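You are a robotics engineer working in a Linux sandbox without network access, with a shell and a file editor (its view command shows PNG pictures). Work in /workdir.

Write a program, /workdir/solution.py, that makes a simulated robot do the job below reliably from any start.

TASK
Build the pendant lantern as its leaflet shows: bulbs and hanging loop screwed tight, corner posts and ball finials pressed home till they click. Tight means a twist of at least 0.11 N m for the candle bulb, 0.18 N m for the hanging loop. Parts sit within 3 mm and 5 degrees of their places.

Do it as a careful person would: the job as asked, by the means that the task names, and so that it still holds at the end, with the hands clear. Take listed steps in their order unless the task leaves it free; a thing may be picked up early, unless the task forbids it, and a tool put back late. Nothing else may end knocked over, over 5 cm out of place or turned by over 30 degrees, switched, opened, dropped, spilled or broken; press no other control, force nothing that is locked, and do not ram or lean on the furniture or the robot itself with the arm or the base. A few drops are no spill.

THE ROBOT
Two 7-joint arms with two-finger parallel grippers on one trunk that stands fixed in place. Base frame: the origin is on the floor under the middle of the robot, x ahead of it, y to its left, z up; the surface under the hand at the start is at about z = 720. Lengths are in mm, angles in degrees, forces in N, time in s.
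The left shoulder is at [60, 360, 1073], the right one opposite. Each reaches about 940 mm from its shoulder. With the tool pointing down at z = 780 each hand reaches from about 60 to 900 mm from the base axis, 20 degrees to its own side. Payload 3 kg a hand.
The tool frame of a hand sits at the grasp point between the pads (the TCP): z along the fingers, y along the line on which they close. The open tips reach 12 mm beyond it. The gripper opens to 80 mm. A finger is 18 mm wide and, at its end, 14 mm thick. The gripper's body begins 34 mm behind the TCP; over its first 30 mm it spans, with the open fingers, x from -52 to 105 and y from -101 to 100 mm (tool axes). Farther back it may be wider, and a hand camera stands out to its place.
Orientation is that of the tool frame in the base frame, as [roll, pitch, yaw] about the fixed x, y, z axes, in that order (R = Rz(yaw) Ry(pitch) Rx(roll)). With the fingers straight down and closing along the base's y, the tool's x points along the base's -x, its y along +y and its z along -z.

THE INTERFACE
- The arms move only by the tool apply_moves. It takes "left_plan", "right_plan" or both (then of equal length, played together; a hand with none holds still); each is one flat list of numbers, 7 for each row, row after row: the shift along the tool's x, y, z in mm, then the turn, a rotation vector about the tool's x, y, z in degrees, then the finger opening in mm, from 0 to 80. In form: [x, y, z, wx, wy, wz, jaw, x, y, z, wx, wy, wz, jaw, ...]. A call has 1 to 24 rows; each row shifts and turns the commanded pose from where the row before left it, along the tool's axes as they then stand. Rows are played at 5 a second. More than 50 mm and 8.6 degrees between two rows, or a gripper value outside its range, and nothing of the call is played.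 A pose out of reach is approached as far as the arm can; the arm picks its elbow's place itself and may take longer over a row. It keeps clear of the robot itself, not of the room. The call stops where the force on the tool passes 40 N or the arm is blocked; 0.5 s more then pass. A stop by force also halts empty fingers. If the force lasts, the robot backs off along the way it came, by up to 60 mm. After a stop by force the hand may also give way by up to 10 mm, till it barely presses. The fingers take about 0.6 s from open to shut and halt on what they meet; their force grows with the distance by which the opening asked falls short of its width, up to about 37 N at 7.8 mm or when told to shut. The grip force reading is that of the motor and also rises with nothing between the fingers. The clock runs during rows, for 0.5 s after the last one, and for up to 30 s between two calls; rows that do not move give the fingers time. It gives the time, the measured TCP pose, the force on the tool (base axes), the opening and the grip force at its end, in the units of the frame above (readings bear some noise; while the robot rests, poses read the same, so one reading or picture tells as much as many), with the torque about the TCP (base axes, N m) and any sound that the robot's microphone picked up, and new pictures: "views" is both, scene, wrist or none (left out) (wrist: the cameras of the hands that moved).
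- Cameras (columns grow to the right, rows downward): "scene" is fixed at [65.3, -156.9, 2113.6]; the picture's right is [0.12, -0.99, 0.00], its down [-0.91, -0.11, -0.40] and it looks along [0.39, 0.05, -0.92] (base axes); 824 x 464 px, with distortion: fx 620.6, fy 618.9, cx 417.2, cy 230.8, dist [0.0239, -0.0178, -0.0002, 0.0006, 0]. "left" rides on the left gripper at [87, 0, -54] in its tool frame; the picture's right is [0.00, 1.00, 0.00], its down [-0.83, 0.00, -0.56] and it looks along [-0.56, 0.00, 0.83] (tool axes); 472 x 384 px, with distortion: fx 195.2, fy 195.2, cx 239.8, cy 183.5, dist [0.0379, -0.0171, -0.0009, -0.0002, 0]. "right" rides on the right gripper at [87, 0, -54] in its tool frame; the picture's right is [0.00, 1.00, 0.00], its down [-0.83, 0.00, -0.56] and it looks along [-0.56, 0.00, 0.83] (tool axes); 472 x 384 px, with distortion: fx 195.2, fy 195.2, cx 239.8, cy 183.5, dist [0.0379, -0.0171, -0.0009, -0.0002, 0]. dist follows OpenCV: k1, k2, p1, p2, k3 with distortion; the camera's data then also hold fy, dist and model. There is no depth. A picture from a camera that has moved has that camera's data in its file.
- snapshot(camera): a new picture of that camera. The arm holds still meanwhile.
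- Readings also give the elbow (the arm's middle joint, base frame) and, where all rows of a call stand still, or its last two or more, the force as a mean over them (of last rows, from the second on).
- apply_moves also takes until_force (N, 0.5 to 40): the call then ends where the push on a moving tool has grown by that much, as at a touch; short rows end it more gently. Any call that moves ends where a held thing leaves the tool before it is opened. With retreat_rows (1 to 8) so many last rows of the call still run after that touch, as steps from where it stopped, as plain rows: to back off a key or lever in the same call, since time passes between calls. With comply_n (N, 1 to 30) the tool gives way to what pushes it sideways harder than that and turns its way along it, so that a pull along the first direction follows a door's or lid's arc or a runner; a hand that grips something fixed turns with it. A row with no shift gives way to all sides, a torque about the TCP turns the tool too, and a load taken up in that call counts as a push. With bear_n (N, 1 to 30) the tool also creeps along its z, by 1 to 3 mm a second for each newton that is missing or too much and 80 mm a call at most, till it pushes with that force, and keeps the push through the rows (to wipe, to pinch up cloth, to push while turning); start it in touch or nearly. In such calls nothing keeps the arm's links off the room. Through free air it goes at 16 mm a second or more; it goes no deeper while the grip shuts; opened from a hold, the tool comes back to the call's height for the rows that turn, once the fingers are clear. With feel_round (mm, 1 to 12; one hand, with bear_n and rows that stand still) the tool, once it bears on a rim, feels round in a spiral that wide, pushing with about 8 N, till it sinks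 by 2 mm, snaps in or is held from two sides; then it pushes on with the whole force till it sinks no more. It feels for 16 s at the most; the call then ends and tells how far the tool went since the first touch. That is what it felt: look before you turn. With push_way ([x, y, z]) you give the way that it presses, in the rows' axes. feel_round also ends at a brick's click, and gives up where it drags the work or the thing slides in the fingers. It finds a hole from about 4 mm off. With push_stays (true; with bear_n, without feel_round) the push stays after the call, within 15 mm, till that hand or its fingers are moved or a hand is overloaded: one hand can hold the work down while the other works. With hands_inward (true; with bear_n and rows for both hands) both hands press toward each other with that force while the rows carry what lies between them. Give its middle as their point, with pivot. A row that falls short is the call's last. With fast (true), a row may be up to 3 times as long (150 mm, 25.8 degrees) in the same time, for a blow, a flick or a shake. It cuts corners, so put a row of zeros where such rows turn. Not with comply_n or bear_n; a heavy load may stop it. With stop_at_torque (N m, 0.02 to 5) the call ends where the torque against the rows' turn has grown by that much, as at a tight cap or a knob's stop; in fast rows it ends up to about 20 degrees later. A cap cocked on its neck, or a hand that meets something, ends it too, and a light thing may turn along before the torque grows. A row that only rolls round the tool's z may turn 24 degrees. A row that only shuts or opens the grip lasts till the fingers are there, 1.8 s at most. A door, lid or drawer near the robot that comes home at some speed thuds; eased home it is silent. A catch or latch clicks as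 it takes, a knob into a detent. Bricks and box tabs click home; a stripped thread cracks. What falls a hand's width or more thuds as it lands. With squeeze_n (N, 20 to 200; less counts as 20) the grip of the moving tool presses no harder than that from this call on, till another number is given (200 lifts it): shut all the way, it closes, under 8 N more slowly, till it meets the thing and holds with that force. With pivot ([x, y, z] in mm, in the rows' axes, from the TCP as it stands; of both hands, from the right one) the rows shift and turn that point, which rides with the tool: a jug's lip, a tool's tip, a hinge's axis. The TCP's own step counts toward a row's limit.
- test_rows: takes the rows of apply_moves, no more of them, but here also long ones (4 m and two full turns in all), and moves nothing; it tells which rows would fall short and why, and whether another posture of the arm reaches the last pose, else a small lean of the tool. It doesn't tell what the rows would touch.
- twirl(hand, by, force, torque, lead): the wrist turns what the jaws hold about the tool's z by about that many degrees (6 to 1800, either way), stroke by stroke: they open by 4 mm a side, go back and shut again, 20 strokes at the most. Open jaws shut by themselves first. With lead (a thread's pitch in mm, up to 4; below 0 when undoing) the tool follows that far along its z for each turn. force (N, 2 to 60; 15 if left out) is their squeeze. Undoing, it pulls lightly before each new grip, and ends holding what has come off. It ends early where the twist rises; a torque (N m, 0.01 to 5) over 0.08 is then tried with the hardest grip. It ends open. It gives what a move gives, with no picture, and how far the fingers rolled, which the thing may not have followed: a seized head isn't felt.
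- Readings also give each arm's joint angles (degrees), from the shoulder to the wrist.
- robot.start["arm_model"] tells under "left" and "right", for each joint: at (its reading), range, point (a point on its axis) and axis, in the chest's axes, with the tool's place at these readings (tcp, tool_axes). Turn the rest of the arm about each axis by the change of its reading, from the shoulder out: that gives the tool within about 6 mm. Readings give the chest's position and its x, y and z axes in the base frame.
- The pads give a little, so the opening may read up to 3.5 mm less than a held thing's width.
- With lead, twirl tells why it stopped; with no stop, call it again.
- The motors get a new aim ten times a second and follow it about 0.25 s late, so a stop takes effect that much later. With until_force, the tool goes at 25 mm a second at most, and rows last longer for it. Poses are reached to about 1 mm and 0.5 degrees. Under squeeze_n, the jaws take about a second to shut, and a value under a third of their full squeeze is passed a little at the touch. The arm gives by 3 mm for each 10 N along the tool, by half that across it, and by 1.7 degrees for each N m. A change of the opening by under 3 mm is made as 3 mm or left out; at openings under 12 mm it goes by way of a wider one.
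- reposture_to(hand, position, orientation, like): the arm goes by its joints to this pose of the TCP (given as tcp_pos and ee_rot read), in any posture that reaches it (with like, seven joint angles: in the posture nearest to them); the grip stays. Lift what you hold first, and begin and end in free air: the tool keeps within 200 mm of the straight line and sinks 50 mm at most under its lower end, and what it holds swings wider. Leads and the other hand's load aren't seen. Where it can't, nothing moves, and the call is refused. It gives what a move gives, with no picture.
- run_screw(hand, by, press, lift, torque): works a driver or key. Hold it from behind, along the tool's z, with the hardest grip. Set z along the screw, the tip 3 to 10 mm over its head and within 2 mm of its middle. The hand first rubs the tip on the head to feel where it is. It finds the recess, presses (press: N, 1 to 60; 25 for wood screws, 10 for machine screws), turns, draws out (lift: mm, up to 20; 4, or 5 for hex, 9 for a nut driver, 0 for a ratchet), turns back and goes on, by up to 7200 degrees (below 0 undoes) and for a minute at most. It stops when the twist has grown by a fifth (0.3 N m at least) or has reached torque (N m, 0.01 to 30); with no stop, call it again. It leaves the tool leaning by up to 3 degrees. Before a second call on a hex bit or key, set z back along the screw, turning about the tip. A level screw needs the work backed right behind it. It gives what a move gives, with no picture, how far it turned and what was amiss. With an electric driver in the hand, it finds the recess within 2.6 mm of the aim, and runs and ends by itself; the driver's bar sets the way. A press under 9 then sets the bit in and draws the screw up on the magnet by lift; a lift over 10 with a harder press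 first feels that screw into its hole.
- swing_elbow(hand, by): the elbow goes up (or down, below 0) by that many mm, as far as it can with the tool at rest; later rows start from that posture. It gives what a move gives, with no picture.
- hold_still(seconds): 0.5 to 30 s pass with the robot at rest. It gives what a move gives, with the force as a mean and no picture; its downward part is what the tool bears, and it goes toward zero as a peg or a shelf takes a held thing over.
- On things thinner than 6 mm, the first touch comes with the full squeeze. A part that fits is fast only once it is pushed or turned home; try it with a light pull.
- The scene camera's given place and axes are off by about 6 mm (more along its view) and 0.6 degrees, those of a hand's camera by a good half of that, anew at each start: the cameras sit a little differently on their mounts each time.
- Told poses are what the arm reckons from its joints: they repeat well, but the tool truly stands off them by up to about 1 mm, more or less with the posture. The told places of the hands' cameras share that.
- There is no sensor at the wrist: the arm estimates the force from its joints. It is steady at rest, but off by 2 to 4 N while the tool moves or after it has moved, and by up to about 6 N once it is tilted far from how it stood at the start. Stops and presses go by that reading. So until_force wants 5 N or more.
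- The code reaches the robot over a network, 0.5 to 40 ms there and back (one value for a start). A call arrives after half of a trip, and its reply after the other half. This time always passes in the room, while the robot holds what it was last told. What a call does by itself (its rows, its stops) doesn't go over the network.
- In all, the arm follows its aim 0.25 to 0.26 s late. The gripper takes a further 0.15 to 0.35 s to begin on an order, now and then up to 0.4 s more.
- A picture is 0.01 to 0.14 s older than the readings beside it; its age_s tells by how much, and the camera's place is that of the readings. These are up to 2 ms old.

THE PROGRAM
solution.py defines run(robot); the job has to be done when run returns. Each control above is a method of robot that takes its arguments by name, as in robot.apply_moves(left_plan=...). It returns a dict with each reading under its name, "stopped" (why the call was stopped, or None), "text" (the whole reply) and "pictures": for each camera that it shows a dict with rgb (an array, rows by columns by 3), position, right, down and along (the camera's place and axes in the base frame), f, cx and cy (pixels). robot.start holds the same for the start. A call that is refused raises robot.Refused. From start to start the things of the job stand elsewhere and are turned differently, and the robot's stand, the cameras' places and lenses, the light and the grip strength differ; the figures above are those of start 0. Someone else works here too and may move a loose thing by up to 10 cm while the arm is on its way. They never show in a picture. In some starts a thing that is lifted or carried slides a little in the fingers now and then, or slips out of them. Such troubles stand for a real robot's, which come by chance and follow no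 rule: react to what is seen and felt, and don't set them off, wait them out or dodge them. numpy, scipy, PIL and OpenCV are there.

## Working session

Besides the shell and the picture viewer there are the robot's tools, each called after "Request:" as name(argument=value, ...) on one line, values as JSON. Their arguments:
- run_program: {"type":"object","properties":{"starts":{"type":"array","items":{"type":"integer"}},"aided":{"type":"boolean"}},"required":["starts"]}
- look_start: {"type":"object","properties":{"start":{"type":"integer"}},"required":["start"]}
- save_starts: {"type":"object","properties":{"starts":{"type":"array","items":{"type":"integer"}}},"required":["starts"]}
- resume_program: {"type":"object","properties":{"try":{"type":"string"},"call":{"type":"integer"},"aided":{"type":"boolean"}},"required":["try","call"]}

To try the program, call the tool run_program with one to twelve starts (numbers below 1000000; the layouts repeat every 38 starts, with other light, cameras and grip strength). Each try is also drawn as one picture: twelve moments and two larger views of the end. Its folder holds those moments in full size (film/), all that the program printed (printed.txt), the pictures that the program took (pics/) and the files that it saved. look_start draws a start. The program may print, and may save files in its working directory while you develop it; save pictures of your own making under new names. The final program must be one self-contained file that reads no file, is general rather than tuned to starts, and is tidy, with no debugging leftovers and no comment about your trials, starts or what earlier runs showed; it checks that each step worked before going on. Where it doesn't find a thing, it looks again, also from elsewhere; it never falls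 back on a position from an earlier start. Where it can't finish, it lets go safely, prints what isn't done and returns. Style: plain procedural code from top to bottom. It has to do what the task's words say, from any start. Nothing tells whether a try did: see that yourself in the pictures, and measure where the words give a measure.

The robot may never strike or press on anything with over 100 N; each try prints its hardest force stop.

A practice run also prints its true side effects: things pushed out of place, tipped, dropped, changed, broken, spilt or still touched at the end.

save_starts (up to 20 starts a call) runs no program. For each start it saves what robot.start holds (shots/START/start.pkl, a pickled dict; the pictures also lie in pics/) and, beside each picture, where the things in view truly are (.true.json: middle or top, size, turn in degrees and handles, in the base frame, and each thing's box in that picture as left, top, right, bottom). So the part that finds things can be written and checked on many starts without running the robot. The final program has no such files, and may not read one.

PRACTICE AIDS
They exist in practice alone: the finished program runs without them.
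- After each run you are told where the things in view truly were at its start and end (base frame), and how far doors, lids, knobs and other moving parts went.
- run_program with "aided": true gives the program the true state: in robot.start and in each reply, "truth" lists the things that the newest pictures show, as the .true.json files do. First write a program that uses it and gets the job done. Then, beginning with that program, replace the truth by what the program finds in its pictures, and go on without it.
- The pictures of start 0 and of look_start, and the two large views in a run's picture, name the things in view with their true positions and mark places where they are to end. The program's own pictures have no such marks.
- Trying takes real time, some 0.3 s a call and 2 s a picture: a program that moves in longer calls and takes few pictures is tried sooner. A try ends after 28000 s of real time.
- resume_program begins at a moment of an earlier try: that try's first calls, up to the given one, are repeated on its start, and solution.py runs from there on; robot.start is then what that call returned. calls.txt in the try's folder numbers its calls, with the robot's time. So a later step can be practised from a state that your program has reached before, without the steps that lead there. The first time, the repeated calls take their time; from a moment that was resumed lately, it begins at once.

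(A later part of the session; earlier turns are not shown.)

View /workdir/v/a.png

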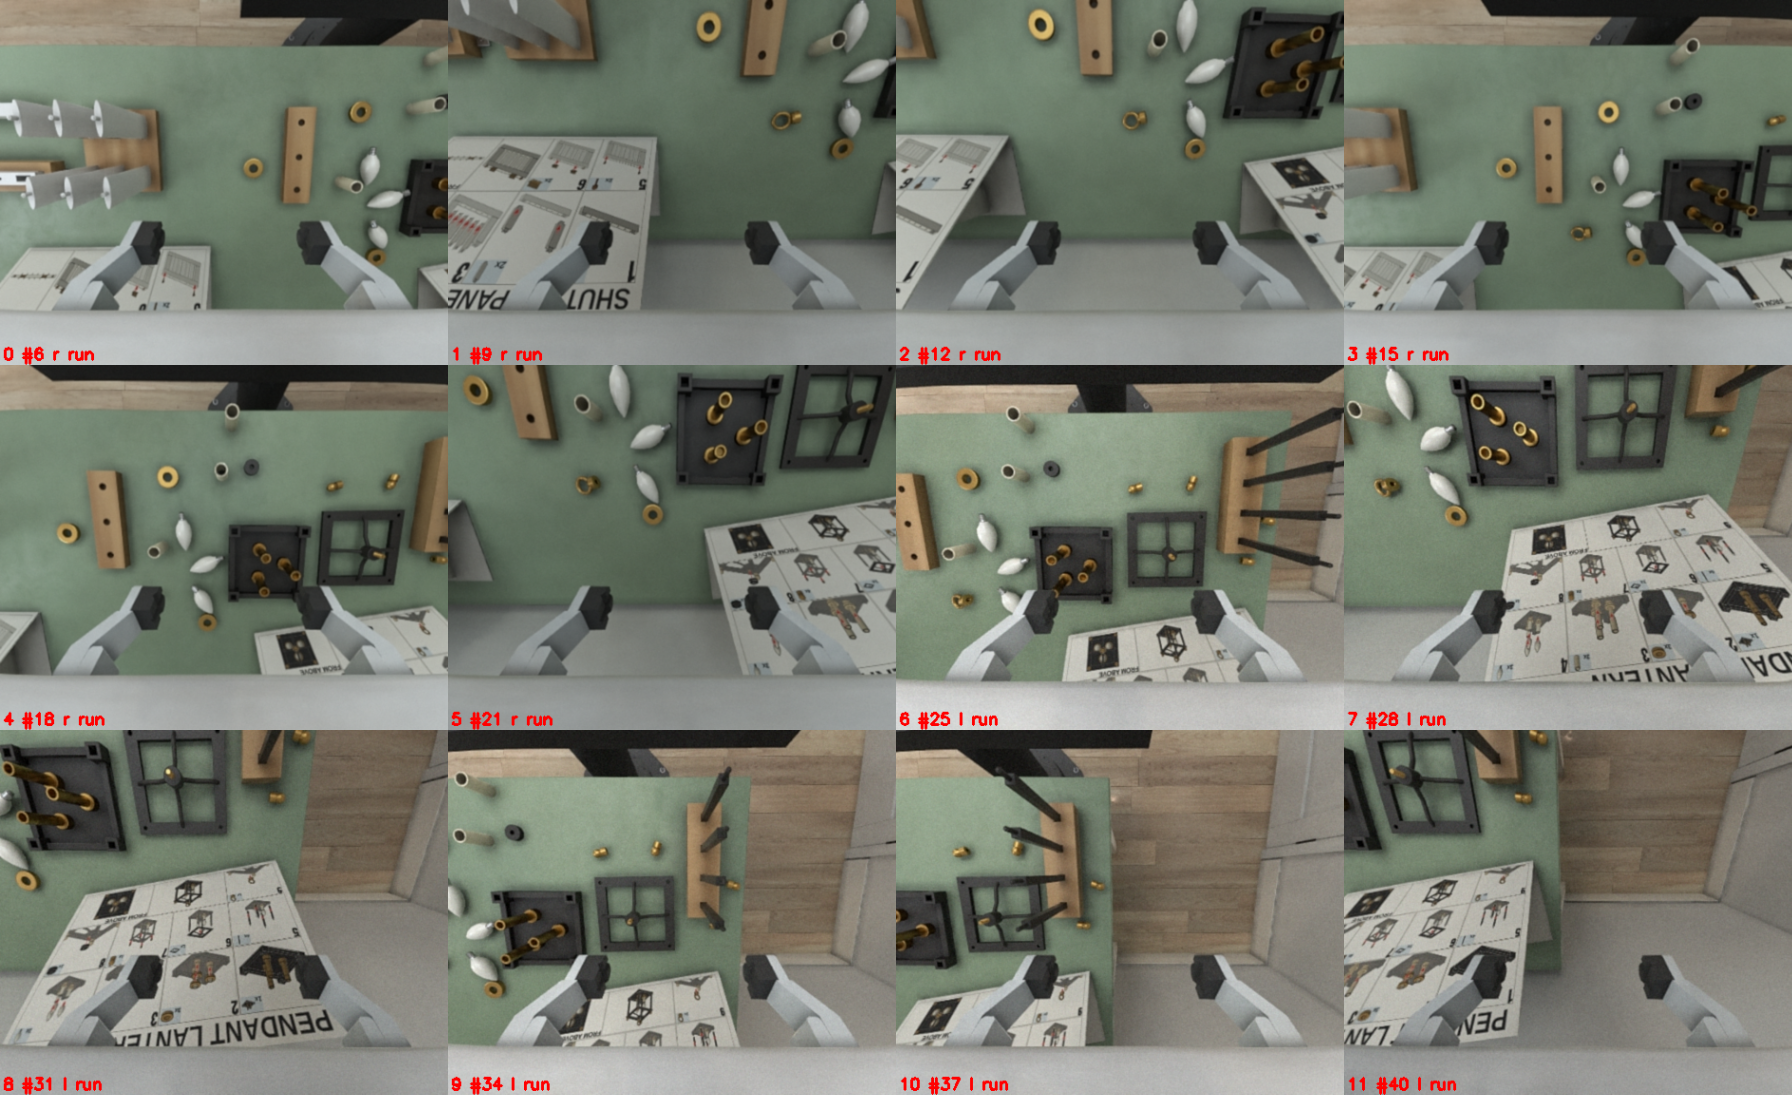

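```bash
cd /workdir && ls && wc -l src/*.py && cat src/s1_basics.py src/s2_build.py src/s3_parts.py
```

```text
__pycache__
dev0.py
devhook.py
devlib.py
devshapes.py
exp.py
exp13.py
eyes13.pkl
m1.py
m2.py
mk.sh
mont.py
pics
runs
sheet.py
shots
show.py
solution.py
src
start0
t.py
tr.sh
v
   68 src/s1_basics.py
  114 src/s2_build.py
   75 src/s3_parts.py
  224 src/s4_vision.py
  191 src/s5_arm.py
  191 src/s6_room.py
  863 total
"""Build the pendant lantern in the order of its leaflet.

Lengths are in mm, angles in degrees, forces in N. A pose is a 4 x 4 matrix. A part's own
frame has its origin in the middle of its foot and z up along its axis, as it sits when built.
"""
import itertools

import cv2
import numpy as np
from scipy.spatial import ConvexHull, cKDTree
from scipy.spatial.transform import Rotation

HANDS = ("right", "left")
TABLE_Z = 720.0
UP = np.array([0.0, 0.0, 1.0])


# ---------------------------------------------------------------- poses

def unit(v):
    v = np.asarray(v, float)
    return v / np.maximum(np.linalg.norm(v, axis=-1, keepdims=True), 1e-9)


def shift(x=0.0, y=0.0, z=0.0):
    pose = np.eye(4)
    pose[:3, 3] = x, y, z
    return pose


def turn(x=0.0, y=0.0, z=0.0):
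    """The pose that turns by this rotation vector."""
    pose = np.eye(4)
    pose[:3, :3] = cv2.Rodrigues(np.radians([x, y, z]))[0]
    return pose


def inverse(pose):
    back = np.eye(4)
    back[:3, :3] = pose[:3, :3].T
    back[:3, 3] = -pose[:3, :3].T @ pose[:3, 3]
    return back


def carry(pose, points):
    return np.asarray(points, float) @ pose[:3, :3].T + pose[:3, 3]


def turn_between(a, b):
    """The rotation vector from pose a to pose b, in the axes of a."""
    return Rotation.from_matrix(a[:3, :3].T @ b[:3, :3]).as_rotvec(degrees=True)


def angle(u, v):
    return float(np.degrees(np.arccos(np.clip(unit(u) @ unit(v), -1, 1))))


def heading(v):
    return float(np.degrees(np.arctan2(v[1], v[0])))


def wrap(degrees):
    return (degrees + 180.0) % 360.0 - 180.0


def apart(a, b):
    return float(np.linalg.norm(a[:3, 3] - b[:3, 3]))


# ---------------------------------------------------------------- shapes

BRASS, BLACK, WHITE, WOOD, GREEN = range(5)
OUTLINE, HOLE = 0, 1


def piece(colour, corners=None, creases=(), limbs=()):
    """A convex solid, with the creases and round flanks that can show as edges in a picture.

    A crease is (point, tangent, the normals of its two faces, sort); a limb is (point on an
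    axis, that axis, radius, slope of the radius).
    """
    solids = []
    if corners is not None:
        hull = ConvexHull(np.asarray(corners, float))
        planes = np.unique(np.round(hull.equations, 4), axis=0)
        solids.append({"corners": hull.points[hull.vertices], "planes": planes, "colour": colour})
    return {"solids": solids,
            "creases": [np.hstack([*crease, colour]) for crease in creases],
            "limbs": [np.hstack([*limb, colour]) for limb in limbs]}


def spread(a, b, gap=3.0):
    """Points about gap apart on the line from a to b, its ends left out."""
    a, b = np.asarray(a, float), np.asarray(b, float)
    count = max(1, round(float(np.linalg.norm(b - a)) / gap))
    return [a + (b - a) * (i + 0.5) / count for i in range(count)]


def compass(count):
    turns = np.arange(count) * 2 * np.pi / count
    return np.column_stack([np.cos(turns), np.sin(turns), np.zeros(count)])


def box(colour, low, high, gap=4.0):
    ends, axes = np.array([low, high], float), np.eye(3)
    creases = []
    for k, i, j in itertools.product(range(3), (0, 1), (0, 1)):
        u, v = (k + 1) % 3, (k + 2) % 3
        line = ends.copy()
        line[:, u], line[:, v] = ends[i, u], ends[j, v]
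        creases += [(point, axes[k], axes[u] * (2 * i - 1), axes[v] * (2 * j - 1), OUTLINE)
                    for point in spread(*line, gap)]
    return piece(colour, list(itertools.product(*ends.T)), creases)


def lathe(colour, profile, x=0.0, y=0.0):
    """A convex round solid from its (height, radius) pairs."""
    profile = np.array(profile, float)
    slopes = np.diff(profile[:, 1]) / np.diff(profile[:, 0])
    corners = [(x, y, z) + r * way for z, r in profile for way in compass(16)]
    limbs = [((x, y, z), UP, r, slope) for a, b, slope in zip(profile, profile[1:], slopes)
             for z, r in spread(a, b, 2.0)]
    creases = [((x, y, z) + r * way, np.cross(UP, way), face * UP, unit(way - slope * UP), OUTLINE)
               for (z, r), slope, face in ((profile[0], slopes[0], -1), (profile[-1], slopes[-1], 1))
               if r > 2 for way in compass(int(12 + 2 * r))]
    return piece(colour, corners, creases, limbs)


def rod(colour, a, b, radius):
    way = unit(np.subtract(b, a))
    across = compass(8)[:, :2] @ np.linalg.svd(way[None])[2][1:]
    return piece(colour, [end + radius * side for end in (a, b) for side in across],
                 limbs=[(point, way, radius, 0.0) for point in spread(a, b)])


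def round_hole(colour, x, y, z, radius, face=1):
    return piece(colour, creases=[((x, y, z) + radius * way, np.cross(UP, way), face * UP, -way, HOLE)
                                  for way in compass(int(10 + 2 * radius))])


def square_hole(colour, x, y, z, half):
    return piece(colour, creases=[
        ((x, y, z) + half * (way + along * np.cross(UP, way)), np.cross(UP, way), UP, -way, HOLE)
        for way in compass(4) for along in (-0.6, -0.2, 0.2, 0.6)])


def shape(*pieces):
    solids = [solid for one in pieces for solid in one["solids"]]
    corners = np.vstack([solid["corners"] for solid in solids])
    middle = (corners.min(0) + corners.max(0)) / 2
    return {"solids": solids, "corners": corners, "middle": middle,
            "radius": np.linalg.norm(corners - middle, axis=1).max(),
            "planes": np.vstack([solid["planes"] for solid in solids]).astype(np.float32),
            "first_planes": np.cumsum([0] + [len(solid["planes"]) for solid in solids[:-1]]),
            "creases": np.array([c for one in pieces for c in one["creases"]]).reshape(-1, 14),
            "limbs": np.array([c for one in pieces for c in one["limbs"]]).reshape(-1, 9)}


def distance_to(form, pose, points):
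    """A lower bound of each point's distance from a shape; below zero inside it."""
    local = carry(inverse(pose), points).astype(np.float32)
    heights = form["planes"][:, :3] @ local.T + form["planes"][:, 3:]
    return np.maximum.reduceat(heights, form["first_planes"], axis=0).min(0)


def hidden_by(form, pose, points, eye, grow):
    """Which points a shape, grown by so much, hides from the eye."""
    sight = points - eye
    to_middle = carry(pose, form["middle"]) - eye
    share = np.clip(sight @ to_middle / (sight * sight).sum(1), 0, 1)
    near = np.linalg.norm(to_middle - share[:, None] * sight, axis=1) < form["radius"] + abs(grow)
    hidden = np.zeros(len(points), bool)
    if near.any():
        back, planes = inverse(pose), form["planes"]
        start = planes[:, :3] @ carry(back, points[near]).T.astype(np.float32) + planes[:, 3:] - grow
        end = (planes[:, :3] @ carry(back, eye) + planes[:, 3] - grow)[:, None].astype(np.float32)
        cross = start / np.where(start == end, 1e-6, start - end)
        enter = np.maximum.reduceat(np.where(start >= end, cross, 0), form["first_planes"], axis=0)
        leave = np.minimum.reduceat(np.where(start < end, cross, 1), form["first_planes"], axis=0)
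        hidden[near] = (np.maximum(enter, 0) < np.minimum(leave, 1)).any(0)
    return hidden


# ---------------------------------------------------------------- the kit

STEMS = 37.0 * compass(12)[[3, 7, 11], :2]
CORNERS = 73.0 * np.array([(1, 1), (-1, 1), (-1, -1), (1, -1)])
RACK_SLOTS = (-84.0, -28.0, 28.0, 84.0)
BLOCK_HOLES = (-70.0, 0.0, 70.0)
BULB_GLASS = [(16.5, 7.3), (23, 10.8), (28, 13.7), (38, 16), (47, 16), (63, 12.2), (73, 7.6), (85, 0.6)]


def unlined(solid):
    return {**solid, "creases": [], "limbs": []}


def base_shape():
    pieces = [box(BLACK, (-84.6, -84.6, 2), (84.6, 84.6, 8))]
    for low, high in ((-83.4, -72), (72, 83.4)):
        pieces += [box(BLACK, (-73, low, 8), (73, high, 16.4)), box(BLACK, (low, -73, 8), (high, 73, 16.4))]
    for x, y in CORNERS:
        pieces += [box(BLACK, (x - 12, y - 12, 8), (x + 12, y + 12, 30.3), 3.0), square_hole(BLACK, x, y, 30.3, 6.4)]
    for x, y in STEMS:
        pieces += [unlined(lathe(BRASS, [(8, 13), (22, 13)], x, y)), lathe(BRASS, [(22, 8.9), (90, 8.9)], x, y),
                   round_hole(BRASS, x, y, 90, 6.4)]
    return shape(*pieces)


def roof_shape():
    pieces = [lathe(BLACK, [(28, 14), (52, 14)]), lathe(BRASS, [(52, 4), (71, 4)])]
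    for low, high in ((-85, -63), (63, 85)):
        pieces += [box(BLACK, (-85, low, 0), (85, high, 10)), box(BLACK, (low, -63, 0), (high, 63, 10))]
    pieces += [round_hole(BLACK, x, y, 10, 3.7) for x, y in CORNERS]
    for way in compass(4):
        rib = [way * out + UP * z for out, z in ((72, 11.7), (57, 17.6), (42, 19), (27, 22), (12, 31.7))]
        pieces += [rod(BLACK, a, b, 4) for a, b in zip(rib, rib[1:])]
    return shape(*pieces)


def loop_shape():
    ring = compass(18)[:, [0, 2, 1]] * 14.7 + 30.6 * UP
    return shape(lathe(BRASS, [(0, 12.2), (11, 12.2)]), round_hole(BRASS, 0, 0, 0, 4.2, -1),
                 *[rod(BRASS, a, b, 2.9) for a, b in zip(ring, np.roll(ring, 1, axis=0))])


def finial_shape():
    ball = [(19.4 + 9 * np.sin(a), 9 * np.cos(a)) for a in np.radians(np.linspace(-65, 65, 11))]
    return shape(lathe(BRASS, [(0, 8.3), (10.6, 8.3)]), lathe(BRASS, ball), round_hole(BRASS, 0, 0, 0, 3.3, -1))


def tube_shape(colour, foot, top, height, bore):
    return shape(lathe(colour, [(0, foot), (height, top)]), round_hole(colour, 0, 0, height, bore),
                 round_hole(colour, 0, 0, 0, bore, -1))


SHAPES = {
    "base": base_shape(),
    "roof": roof_shape(),
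    "loop": loop_shape(),
    "finial": finial_shape(),
    "cup": tube_shape(BRASS, 19.1, 21.1, 12.2, 9.8),
    "sleeve": tube_shape(WHITE, 12, 12, 55, 9.7),
    "collar": tube_shape(BLACK, 15.5, 15.5, 12, 4.4),
    "bulb": shape(lathe(WHITE, [(0.5, 5.4), (16.5, 5.4)]), lathe(WHITE, BULB_GLASS)),
    "post": shape(box(BLACK, (-6, -6, 0), (6, 6, 175), 3.0), lathe(BLACK, [(175, 3), (192, 3), (194.5, 1.5)])),
    "rack": shape(box(WOOD, (-110, -32, 0), (110, 32, 36))),
    "block": shape(box(WOOD, (-100, -28, 0), (100, 28, 24.5)), *[round_hole(WOOD, x, 0, 24.5, 7) for x in BLOCK_HOLES]),
}
FINGER = shape(box(BLACK, (-9, 0, -7), (9, 14.5, 12)),
               piece(WHITE, [(side * 10, y, z) for side in (-1, 1)
                             for y, z in ((9, -6), (17, -6), (16, -22), (27, -22), (13, -36), (27, -36))]))
PALM = shape(box(WHITE, (-20, -102, -100), (20, 102, -34)))


def gripper_at(tool, jaw):
    return [(PALM, tool), (FINGER, tool @ shift(y=jaw / 2)), (FINGER, tool @ turn(z=180) @ shift(y=jaw / 2))]
```

```bash
cd /workdir && cat src/s4_vision.py src/s5_arm.py
```

```text
# ---------------------------------------------------------------- pictures

EYES = {}  # each hand camera's pose in its tool frame


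def ramp(value, start, end):
    return np.clip((value - start) / (end - start), 0, 1)


def colour_shares(rgb):
    """How much each pixel looks brass, black, white, wooden and table green.

    Hues are taken relative to the table's, which is found by comparing with the grey gripper.
    """
    logs = np.log(cv2.GaussianBlur(rgb, (0, 0), 0.7) + 6)
    light = logs[..., 1]
    red, blue = logs[..., 0] - light, logs[..., 2] - light
    grey_red, grey_blue = np.median(red[-12:]), np.median(blue[-12:])
    table = (red < grey_red - 0.05) & (blue < grey_blue - 0.04)
    if table.mean() > 0.03:
        red, blue, light = (a - np.median(a[table]) for a in (red, blue, light))
    else:
        red, blue, light = red - grey_red + 0.11, blue - grey_blue + 0.12, light - np.median(light)
    warm = ramp(red - 0.5 * blue, 0.18, 0.34)
    yellow = ramp(-blue - 0.7 * red, -0.04, 0.04)
    green = ramp(red, 0.085, 0.04) * ramp(blue, 0.17, 0.09) * (1 - warm)
    dark = ramp(light, -0.35, -0.65)
    plain = np.clip(1 - warm - green, 0, 1)
    return np.dstack([warm * yellow, plain * dark, plain * (1 - dark), warm * (1 - yellow),
                      green]).astype(np.float32)


def make_view(picture, hand, tool, jaw):
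    rgb = picture["rgb"].astype(np.float32)
    if hand not in EYES:
        told = shift(*picture["position"])
        axes = np.column_stack([picture["right"], picture["down"], picture["along"]])
        told[:3, :3] = Rotation.from_matrix(axes).as_matrix()
        EYES[hand] = inverse(tool) @ told
    red, green, blue = cv2.split(rgb)
    return {"hand": hand, "tool": tool, "jaw": jaw, "colours": colour_shares(rgb),
            "tones": np.dstack([0.3 * red + 0.6 * green + 0.1 * blue, 2.5 * (red - green), blue - green]),
            "focal": np.array([picture["f"], picture.get("fy", picture["f"])]),
            "centre": np.array([picture["cx"], picture["cy"]]),
            "dist": np.array(picture.get("dist", np.zeros(5)), float)}


def camera(view):
    return view["tool"] @ EYES[view["hand"]]


def project(view, points):
    """The pixels of points; what lies beside or behind the camera lands outside the picture."""
    local = carry(inverse(camera(view)), points)
    flat = local[..., :2] / np.maximum(local[..., 2:], 1.0)
    x, y = np.clip(flat[..., 0], -1.5, 1.5), np.clip(flat[..., 1], -1.5, 1.5)
    k1, k2, p1, p2, k3 = view["dist"]
    r2 = np.minimum(x * x + y * y, 2.6)
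    flat = flat * (1 + r2 * (k1 + r2 * (k2 + r2 * k3)))[..., None]
    flat[..., 0] += 2 * p1 * x * y + p2 * (r2 + 2 * x * x)
    flat[..., 1] += p1 * (r2 + 2 * y * y) + 2 * p2 * x * y
    return np.clip(flat, -40, 40) * view["focal"] + view["centre"]


def on_level(view, pixels, z):
    """Where the rays through pixels meet the level z."""
    flat = (np.asarray(pixels, float).reshape(-1, 1, 2) - view["centre"]) / view["focal"]
    flat = cv2.undistortPoints(flat, np.eye(3), view["dist"]).reshape(-1, 2)
    eye = camera(view)
    rays = np.column_stack([flat, np.ones(len(flat))]) @ eye[:3, :3].T
    return eye[:3, 3] + rays * ((z - eye[2, 3]) / np.minimum(rays[:, 2:], -1e-3))


def sample(image, pixels):
    grid = np.asarray(pixels, np.float32).reshape(len(pixels), -1, 2)
    values = cv2.remap(image, grid, None, cv2.INTER_LINEAR, borderMode=cv2.BORDER_REPLICATE)
    return values.reshape(*np.shape(pixels)[:-1], *image.shape[2:])


def in_picture(view, pixels, border=5):
    rows, columns = view["colours"].shape[:2]
    return ((pixels > border) & (pixels < (columns - 1 - border, rows - 1 - border))).all(-1)


def in_sight(view, points, others, grow=2.0):
    """Which points the picture shows, with these (shape, pose) pairs and the hand in the way."""
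    seen = in_picture(view, project(view, points))
    for form, pose in others + gripper_at(view["tool"], view["jaw"]):
        if seen.any():
            seen[seen] = ~hidden_by(form, pose, points[seen], camera(view)[:3, 3], grow)
    return seen


def paint(view, form, pose, colour=None):
    """The shape's silhouette, or that of its solids of one colour."""
    mask = np.zeros(view["colours"].shape[:2], np.uint8)
    eye = camera(view)
    for solid in form["solids"]:
        corners = carry(pose, solid["corners"])
        if colour in (None, solid["colour"]) and ((corners - eye[:3, 3]) @ eye[:3, 2]).max() > 5:
            pixels = np.round(project(view, corners) * 16).astype(np.int32)
            cv2.fillConvexPoly(mask, cv2.convexHull(pixels), 1, shift=4)
    return mask


# ---------------------------------------------------------------- fitting shapes to edges

def edge_points(view, form, pose, others):
    """The shape's edges that show against another colour: points, outward normals, sorts, colours."""
    eye = carry(inverse(pose), camera(view)[:3, 3])
    point, tangent, first, second = (form["creases"][:, i:i + 3] for i in (0, 3, 6, 9))
    sort, sight = form["creases"][:, 12], unit(eye - point)
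    front, back = (first * sight).sum(1), (second * sight).sum(1)
    normal = unit(np.cross(tangent, sight))
    outward = np.where(sort[:, None] == HOLE, second, first + second)
    normal *= np.sign((normal * outward).sum(1))[:, None]
    shown = np.where(sort == HOLE, front > 0.3, front * back < 0)
    shown &= np.abs((tangent * sight).sum(1)) < 0.96
    rows = [np.column_stack([point, normal, form["creases"][:, 12:]])[shown]]

    centre, axis, radius, slope, colour = np.split(form["limbs"], [3, 6, 7, 8], axis=1)
    height = ((eye - centre) * axis).sum(1, keepdims=True)
    toward = eye - centre - height * axis
    cosine = (radius + slope * height) / np.maximum(np.linalg.norm(toward, axis=1, keepdims=True), 1e-6)
    sine = np.sqrt(np.maximum(1 - cosine ** 2, 0))
    for side in (-1, 1):
        way = cosine * unit(toward) + side * sine * np.cross(axis, unit(toward))
        rows.append(np.column_stack([centre + radius * way, unit(way - slope * axis),
                                     np.full(len(way), OUTLINE), colour])[sine[:, 0] > 0.25])

    rows = np.vstack(rows)
    points, normals = carry(pose, rows[:, :3]), rows[:, 3:6] @ pose[:3, :3].T
    keep = in_sight(view, points, others) & ~hidden_by(form, pose, points, camera(view)[:3, 3], -0.4)
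    if keep.any():
        pixels, ways, _ = across_edges(view, points, normals)
        for colour in np.unique(rows[keep, 7]):
            backed = sample(paint(view, form, pose, colour), pixels + 2.5 * ways) > 0
            keep &= ~(backed & (rows[:, 7] == colour) & (rows[:, 6] == OUTLINE))
    return rows[keep]


def across_edges(view, points, normals):
    """Each edge point's pixel, its outward way in the picture and the pixels per mm that way."""
    pixels = project(view, points)
    along = unit(project(view, points + 0.2 * np.cross(normals, unit(points - camera(view)[:3, 3]))) - pixels)
    ways = along[:, ::-1] * (1, -1)
    gains = ((project(view, points + 0.2 * normals) - pixels) * ways).sum(1) / 0.2
    return pixels, ways * np.sign(gains)[:, None], np.abs(gains)


def find_edges(view, pixels, ways, sorts, colours, reach):
    """How many pixels outward each edge truly lies, and how clear it is (0 to 1)."""
    steps = np.arange(-reach - 3, reach + 3.01, 0.5)
    line = pixels[:, None] + steps[:, None] * ways[:, None]
    beside = 0.7 * ways[:, None, ::-1] * (1, -1)
    tones = (sample(view["tones"], line + beside) + sample(view["tones"], line - beside)) / 2
    shares = sample(view["colours"], line)
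    every = np.arange(len(pixels))
    own = shares[every, :, colours.astype(int)]
    own += (colours == BRASS)[:, None] * shares[..., WOOD] * 0.5 + (colours == WOOD)[:, None] * shares[..., BRASS]
    own = np.where((sorts == HOLE)[:, None], np.log(tones[..., 0] + 6), own)
    drop = np.zeros_like(own)
    drop[:, 3:-3] = np.clip(own[:, :-6] - own[:, 6:], 0, 1)
    change = np.zeros_like(tones)
    change[:, 1:-1] = tones[:, 2:] - tones[:, :-2]
    change[(sorts == HOLE) | (colours == BLACK), :, 1:] *= 0.3
    steep = cv2.GaussianBlur(np.linalg.norm(change, axis=2), (3, 1), 0)
    merit = np.sqrt(steep) * drop * np.exp(-0.5 * (steps / reach) ** 2) * (np.abs(steps) <= reach)
    best = merit.argmax(1).clip(4, len(steps) - 5)
    clear = ramp(drop[every, best], 0.1, 0.4)
    for _ in range(2):
        best += np.stack([steep[every, best + i] for i in (-1, 0, 1)]).argmax(0) - 1
    before, peak, after = (steep[every, best + i] for i in (-1, 0, 1))
    fine = np.clip(0.5 * (after - before) / np.maximum(2 * peak - before - after, 1e-3), -1, 1)
    return steps[best] + 0.5 * fine, clear * ramp(peak, 2, 10)


def nudged(pose, twist, about):
    """The pose shifted by twist[:3] and turned by twist[3:] about a point, in outer axes."""
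    return shift(*(about + twist[:3])) @ turn(*twist[3:]) @ shift(*-about) @ pose


def fit(form, pose, views, leeway, others=(), reach=6.0, axes=np.eye(3), eye_leeway=None):
    """Fit a shape to the edges in some views.

    leeway is how far the pose may be off along and about the given axes. With eye_leeway, the
    camera's place on the hand is fitted too. Gives the pose and the share of edges that agree.
    """
    sigmas = np.hstack([leeway, 0.3, np.zeros(6) if eye_leeway is None else eye_leeway])
    stiffness = 1 / np.maximum(sigmas, 1e-4) ** 2
    total, agree = np.zeros(13), 0.0
    reaches = [r for r in (reach, reach, 0.7 * reach, 0.5 * reach, 0.3 * reach) if r > 2] + [2, 2, 1.5, 1.5]
    for count, span in enumerate(reaches):
        if count % 2 == 0:
            edges = [edge_points(view, form, pose, list(others)) for view in views]
        about, slopes, gaps, clears = carry(pose, form["middle"]), [], [], []
        for view, rows in zip(views, edges):
            if len(rows) < 4:
                continue
            points, normals, eye = carry(pose, rows[:, :3]), rows[:, 3:6] @ pose[:3, :3].T, camera(view)
            pixels, ways, gains = across_edges(view, points, normals)
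            gap, clear = find_edges(view, pixels, ways, rows[:, 6], rows[:, 7], np.ceil(2 * span) / 2)
            pull = normals * gains[:, None]
            slopes.append(np.column_stack([
                pull @ axes, np.radians(np.cross(points - about, pull)) @ axes, rows[:, 6] == OUTLINE,
                -pull @ eye[:3, :3], -np.radians(np.cross(points - eye[:3, 3], pull)) @ eye[:3, :3]]))
            gaps.append(gap - total[6] * (rows[:, 6] == OUTLINE))
            clears.append(clear)
        if not slopes:
            return pose, 0.0
        slopes, gaps, clears = np.vstack(slopes), np.hstack(gaps), np.hstack(clears)
        step = np.zeros(13)
        for scale in (span, 0.5 * span, 0.25 * span):
            weights = 2 * clears / (1 + ((gaps - slopes @ step) / scale) ** 2) ** 2
            step = np.linalg.solve((slopes.T * weights) @ slopes + np.diag(stiffness),
                                   slopes.T @ (weights * gaps) - stiffness * total)
        total += step
        pose = nudged(pose, np.hstack([axes @ step[:3], axes @ step[3:6]]), about)
        if eye_leeway is not None:
            EYES[views[0]["hand"]] = EYES[views[0]["hand"]] @ shift(*step[7:10]) @ turn(*step[10:])
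        agree = float(np.mean((np.abs(gaps - slopes @ step) < 0.8) & (clears > 0.2)))
    return pose, agree


# ---------------------------------------------------------------- the arms

LINK = {}  # the robot and its latest readings
ARMS = {hand: {} for hand in HANDS}  # each arm's model, commanded pose and opening, and what it holds


class Setback(Exception):
    """A step did not come off."""


def connect(robot):
    LINK.update(robot=robot, readings=robot.start)
    chest = shift(*robot.start["chest position"])
    chest[:3, :3] = np.transpose(robot.start["chest axes"])
    for hand in HANDS:
        model = robot.start["arm_model"][hand]
        tool = shift(*model["tcp"])
        tool[:3, :3] = Rotation.from_matrix(np.transpose(model["tool_axes"])).as_matrix()
        ARMS[hand].update(at=np.array(model["at"]), range=np.array(model["range"]), tool=chest @ tool,
                          points=carry(chest, model["point"]), axes=unit(model["axis"]) @ chest[:3, :3].T,
                          aim=tool_pose(hand), rests=0, jaw=reading(hand, "grip_width"), load=None)


def reading(hand, name):
    return np.array(LINK["readings"][f"{hand}_{name}"], float)


def tool_pose(hand):
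    pose = shift(*reading(hand, "tcp_pos"))
    pose[:3, :3] = Rotation.from_euler("xyz", reading(hand, "ee_rot"), degrees=True).as_matrix()
    return pose


def command(name, **arguments):
    try:
        LINK["readings"] = getattr(LINK["robot"], name)(**arguments)
    except LINK["robot"].Refused as refusal:
        raise Setback(f"{name} was refused: {refusal}") from refusal
    return LINK["readings"]


def hand_pose(place, yaw, lean=0.0, roll=0.0):
    """A tool pose. With no lean it points down and its camera looks toward yaw; lean raises the camera."""
    return shift(*place) @ turn(z=yaw) @ turn(x=roll) @ turn(y=lean + 180.0)


def hand_angles(hand, pose):
    """A tool pose's yaw, lean and roll, the yaw on the turn that suits the wrist."""
    across, along = pose[:3, 1], pose[:3, 2]
    middle = easy_yaw(hand, pose[:3, 3])
    yaw = middle + wrap(heading(across) - 90 - middle)
    roll = np.degrees(np.arcsin(np.clip(across[2], -1, 1)))
    along = along @ (turn(z=yaw) @ turn(x=roll))[:3, :3]
    return np.array([yaw, np.degrees(np.arctan2(-along[0], -along[2])), roll])


def bearing(hand, place):
    return heading(np.asarray(place)[:2] - ARMS[hand]["points"][0, :2])


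def stretch(hand, place):
    return float(np.linalg.norm(np.asarray(place)[:2] - ARMS[hand]["points"][0, :2]))


def easy_yaw(hand, place):
    """The yaw at which the last joint is in the middle of its range."""
    return bearing(hand, place) - ARMS[hand]["axes"][0, 2] * ARMS[hand]["range"][6].mean()


def arm_frames(hand, joints):
    """For rows of joint angles: the tool poses and each joint's point and axis."""
    arm = ARMS[hand]
    frames = np.tile(np.eye(4), (len(joints), 1, 1))
    points, axes = [], []
    for point, axis, change in zip(arm["points"], arm["axes"], np.radians(joints - arm["at"]).T):
        points.append(frames[:, :3, :3] @ point + frames[:, :3, 3])
        axes.append(frames[:, :3, :3] @ axis)
        cross = np.cross(np.eye(3), axis)
        step = np.tile(np.eye(4), (len(joints), 1, 1))
        step[:, :3, :3] += np.sin(change)[:, None, None] * cross + (1 - np.cos(change))[:, None, None] * (cross @ cross)
        step[:, :3, 3] = point - step[:, :3, :3] @ point
        frames = frames @ step
    return frames @ arm["tool"], np.stack(points, 1), np.stack(axes, 1)


def stepped(hand, joints, poses, wish=0.0):
    """Rows of joint angles moved toward tool poses by the least motion, as the robot does it."""
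    tools, points, axes = arm_frames(hand, joints)
    twist = Rotation.from_matrix(poses[:, :3, :3] @ tools[:, :3, :3].transpose(0, 2, 1)).as_rotvec()
    error = np.hstack([(poses[:, :3, 3] - tools[:, :3, 3]) / 300, twist])
    effect = np.concatenate([np.cross(axes, tools[:, None, :3, 3] - points) / 300, axes], axis=2)
    left = error - np.einsum("nij,ni->nj", effect, np.radians(wish + 0 * joints))
    weights = np.linalg.solve(effect.transpose(0, 2, 1) @ effect + 0.0005 * np.eye(6), left[..., None])
    step = wish + np.degrees(effect @ weights)[..., 0]
    return joints + step / np.maximum(np.abs(step).max(1, keepdims=True) / 20, 1)


def spare_turn(hand, joints, poses):
    """How far each row of joint angles stays from the limits; below zero where it misses its pose."""
    low, high = ARMS[hand]["range"].T
    low = low + (0, 0, 0, 28, 0, 0, 0)  # the elbow is straight well before its stop
    spare = np.minimum(joints - low, high - joints).min(1)
    miss = np.linalg.norm((arm_frames(hand, joints)[0] - poses)[:, :3] * (100, 100, 100, 1), axis=(1, 2))
    return np.where(miss < 1.5, np.minimum(spare, 85 - np.abs(joints[:, 2])), -1.0)


def postures(hand, poses):
    """The joint angles at these tool poses, when the arm comes from above with its elbow up."""
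    poses, side = np.array(poses), ARMS[hand]["axes"][0, 2]
    starts, joints = [], []
    for pose in poses:
        yaw, way = hand_angles(hand, pose)[0], bearing(hand, pose[:3, 3])
        inward = turn(z=way)[:3, 0] * min(650 - stretch(hand, pose[:3, 3]), 0)
        starts.append(hand_pose(pose[:3, 3] + inward + 60 * UP, yaw))
        joints.append([side * way, 25, 0, 120, 0, 35, side * (way - yaw)])
    starts, joints = np.array(starts), np.array(joints)
    for _ in range(8):
        joints = stepped(hand, joints, starts, -joints * (0, 0, 1, 0, 0, 0, 0))
    turns = Rotation.from_matrix(starts[:, :3, :3].transpose(0, 2, 1) @ poses[:, :3, :3]).as_rotvec()
    for share in np.minimum(np.arange(1, 25) / 20, 1):
        between = starts + share * (poses - starts)
        between[:, :3, :3] = starts[:, :3, :3] @ Rotation.from_rotvec(share * turns).as_matrix()
        joints = stepped(hand, joints, between)
    return joints


def follow(hand, joints, poses):
    """The joint angles that the arm goes through along these poses."""
    rows = [np.array(joints, float)[None]]
    for pose in poses:
        rows.append(stepped(hand, stepped(hand, rows[-1], pose[None]), pose[None]))
    return np.vstack(rows[1:])


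def blend(a, b, share):
    pose = a @ turn(*(turn_between(a, b) * share))
    pose[:3, 3] += (b[:3, 3] - a[:3, 3]) * share
    return pose


def play(hand, poses, **options):
    """Play one row to each pose. Gives why it stopped, or None."""
    arm = ARMS[hand]
    for first in range(0, len(poses), 24):
        rows = []
        for pose in poses[first:first + 24]:
            rows += [*carry(inverse(arm["aim"]), pose[:3, 3]), *turn_between(arm["aim"], pose), arm["jaw"]]
            arm["aim"] = pose
        stopped = command("apply_moves", **{f"{hand}_plan": [float(v) for v in rows]}, **options)["stopped"]
        actual = tool_pose(hand)
        astray = apart(arm["aim"], actual) > 8 or np.linalg.norm(turn_between(arm["aim"], actual)) > 3
        if stopped or astray or "bear_n" in options or "comply_n" in options:
            arm.update(aim=actual, rests=0)
        if stopped:
            return stopped
    return None


def line(a, b, speed):
    """The poses of the rows from a to b, at so many mm a row."""
    count = max(apart(a, b) / speed, np.linalg.norm(turn_between(a, b)) / min(8.0, speed), 1)
    return [blend(a, b, share) for share in np.linspace(0, 1, int(np.ceil(count)) + 1)[1:]]


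def settle(hand):
    """Come to rest in free air, and learn from the reading where the commanded pose lies."""
    arm = ARMS[hand]
    play(hand, [arm["aim"]])
    arm["rests"] = min(arm["rests"] + 1, 4)
    arm["aim"] = blend(arm["aim"], tool_pose(hand), 1 / arm["rests"])


def move(hand, pose, speed=15.0):
    """A straight move through free air."""
    stopped = play(hand, line(ARMS[hand]["aim"], pose, speed))
    if stopped:
        raise Setback(stopped)


def set_jaws(hand, opening, squeeze=200):
    ARMS[hand]["jaw"] = float(np.clip(opening, 0, 80))
    play(hand, [ARMS[hand]["aim"]] * 4, squeeze_n=squeeze)
    return float(reading(hand, "grip_width"))


def look(hand):
    settle(hand)
    picture = LINK["robot"].snapshot(camera=hand)["pictures"][hand]
    return make_view(picture, hand, tool_pose(hand), float(reading(hand, "grip_width")))
```

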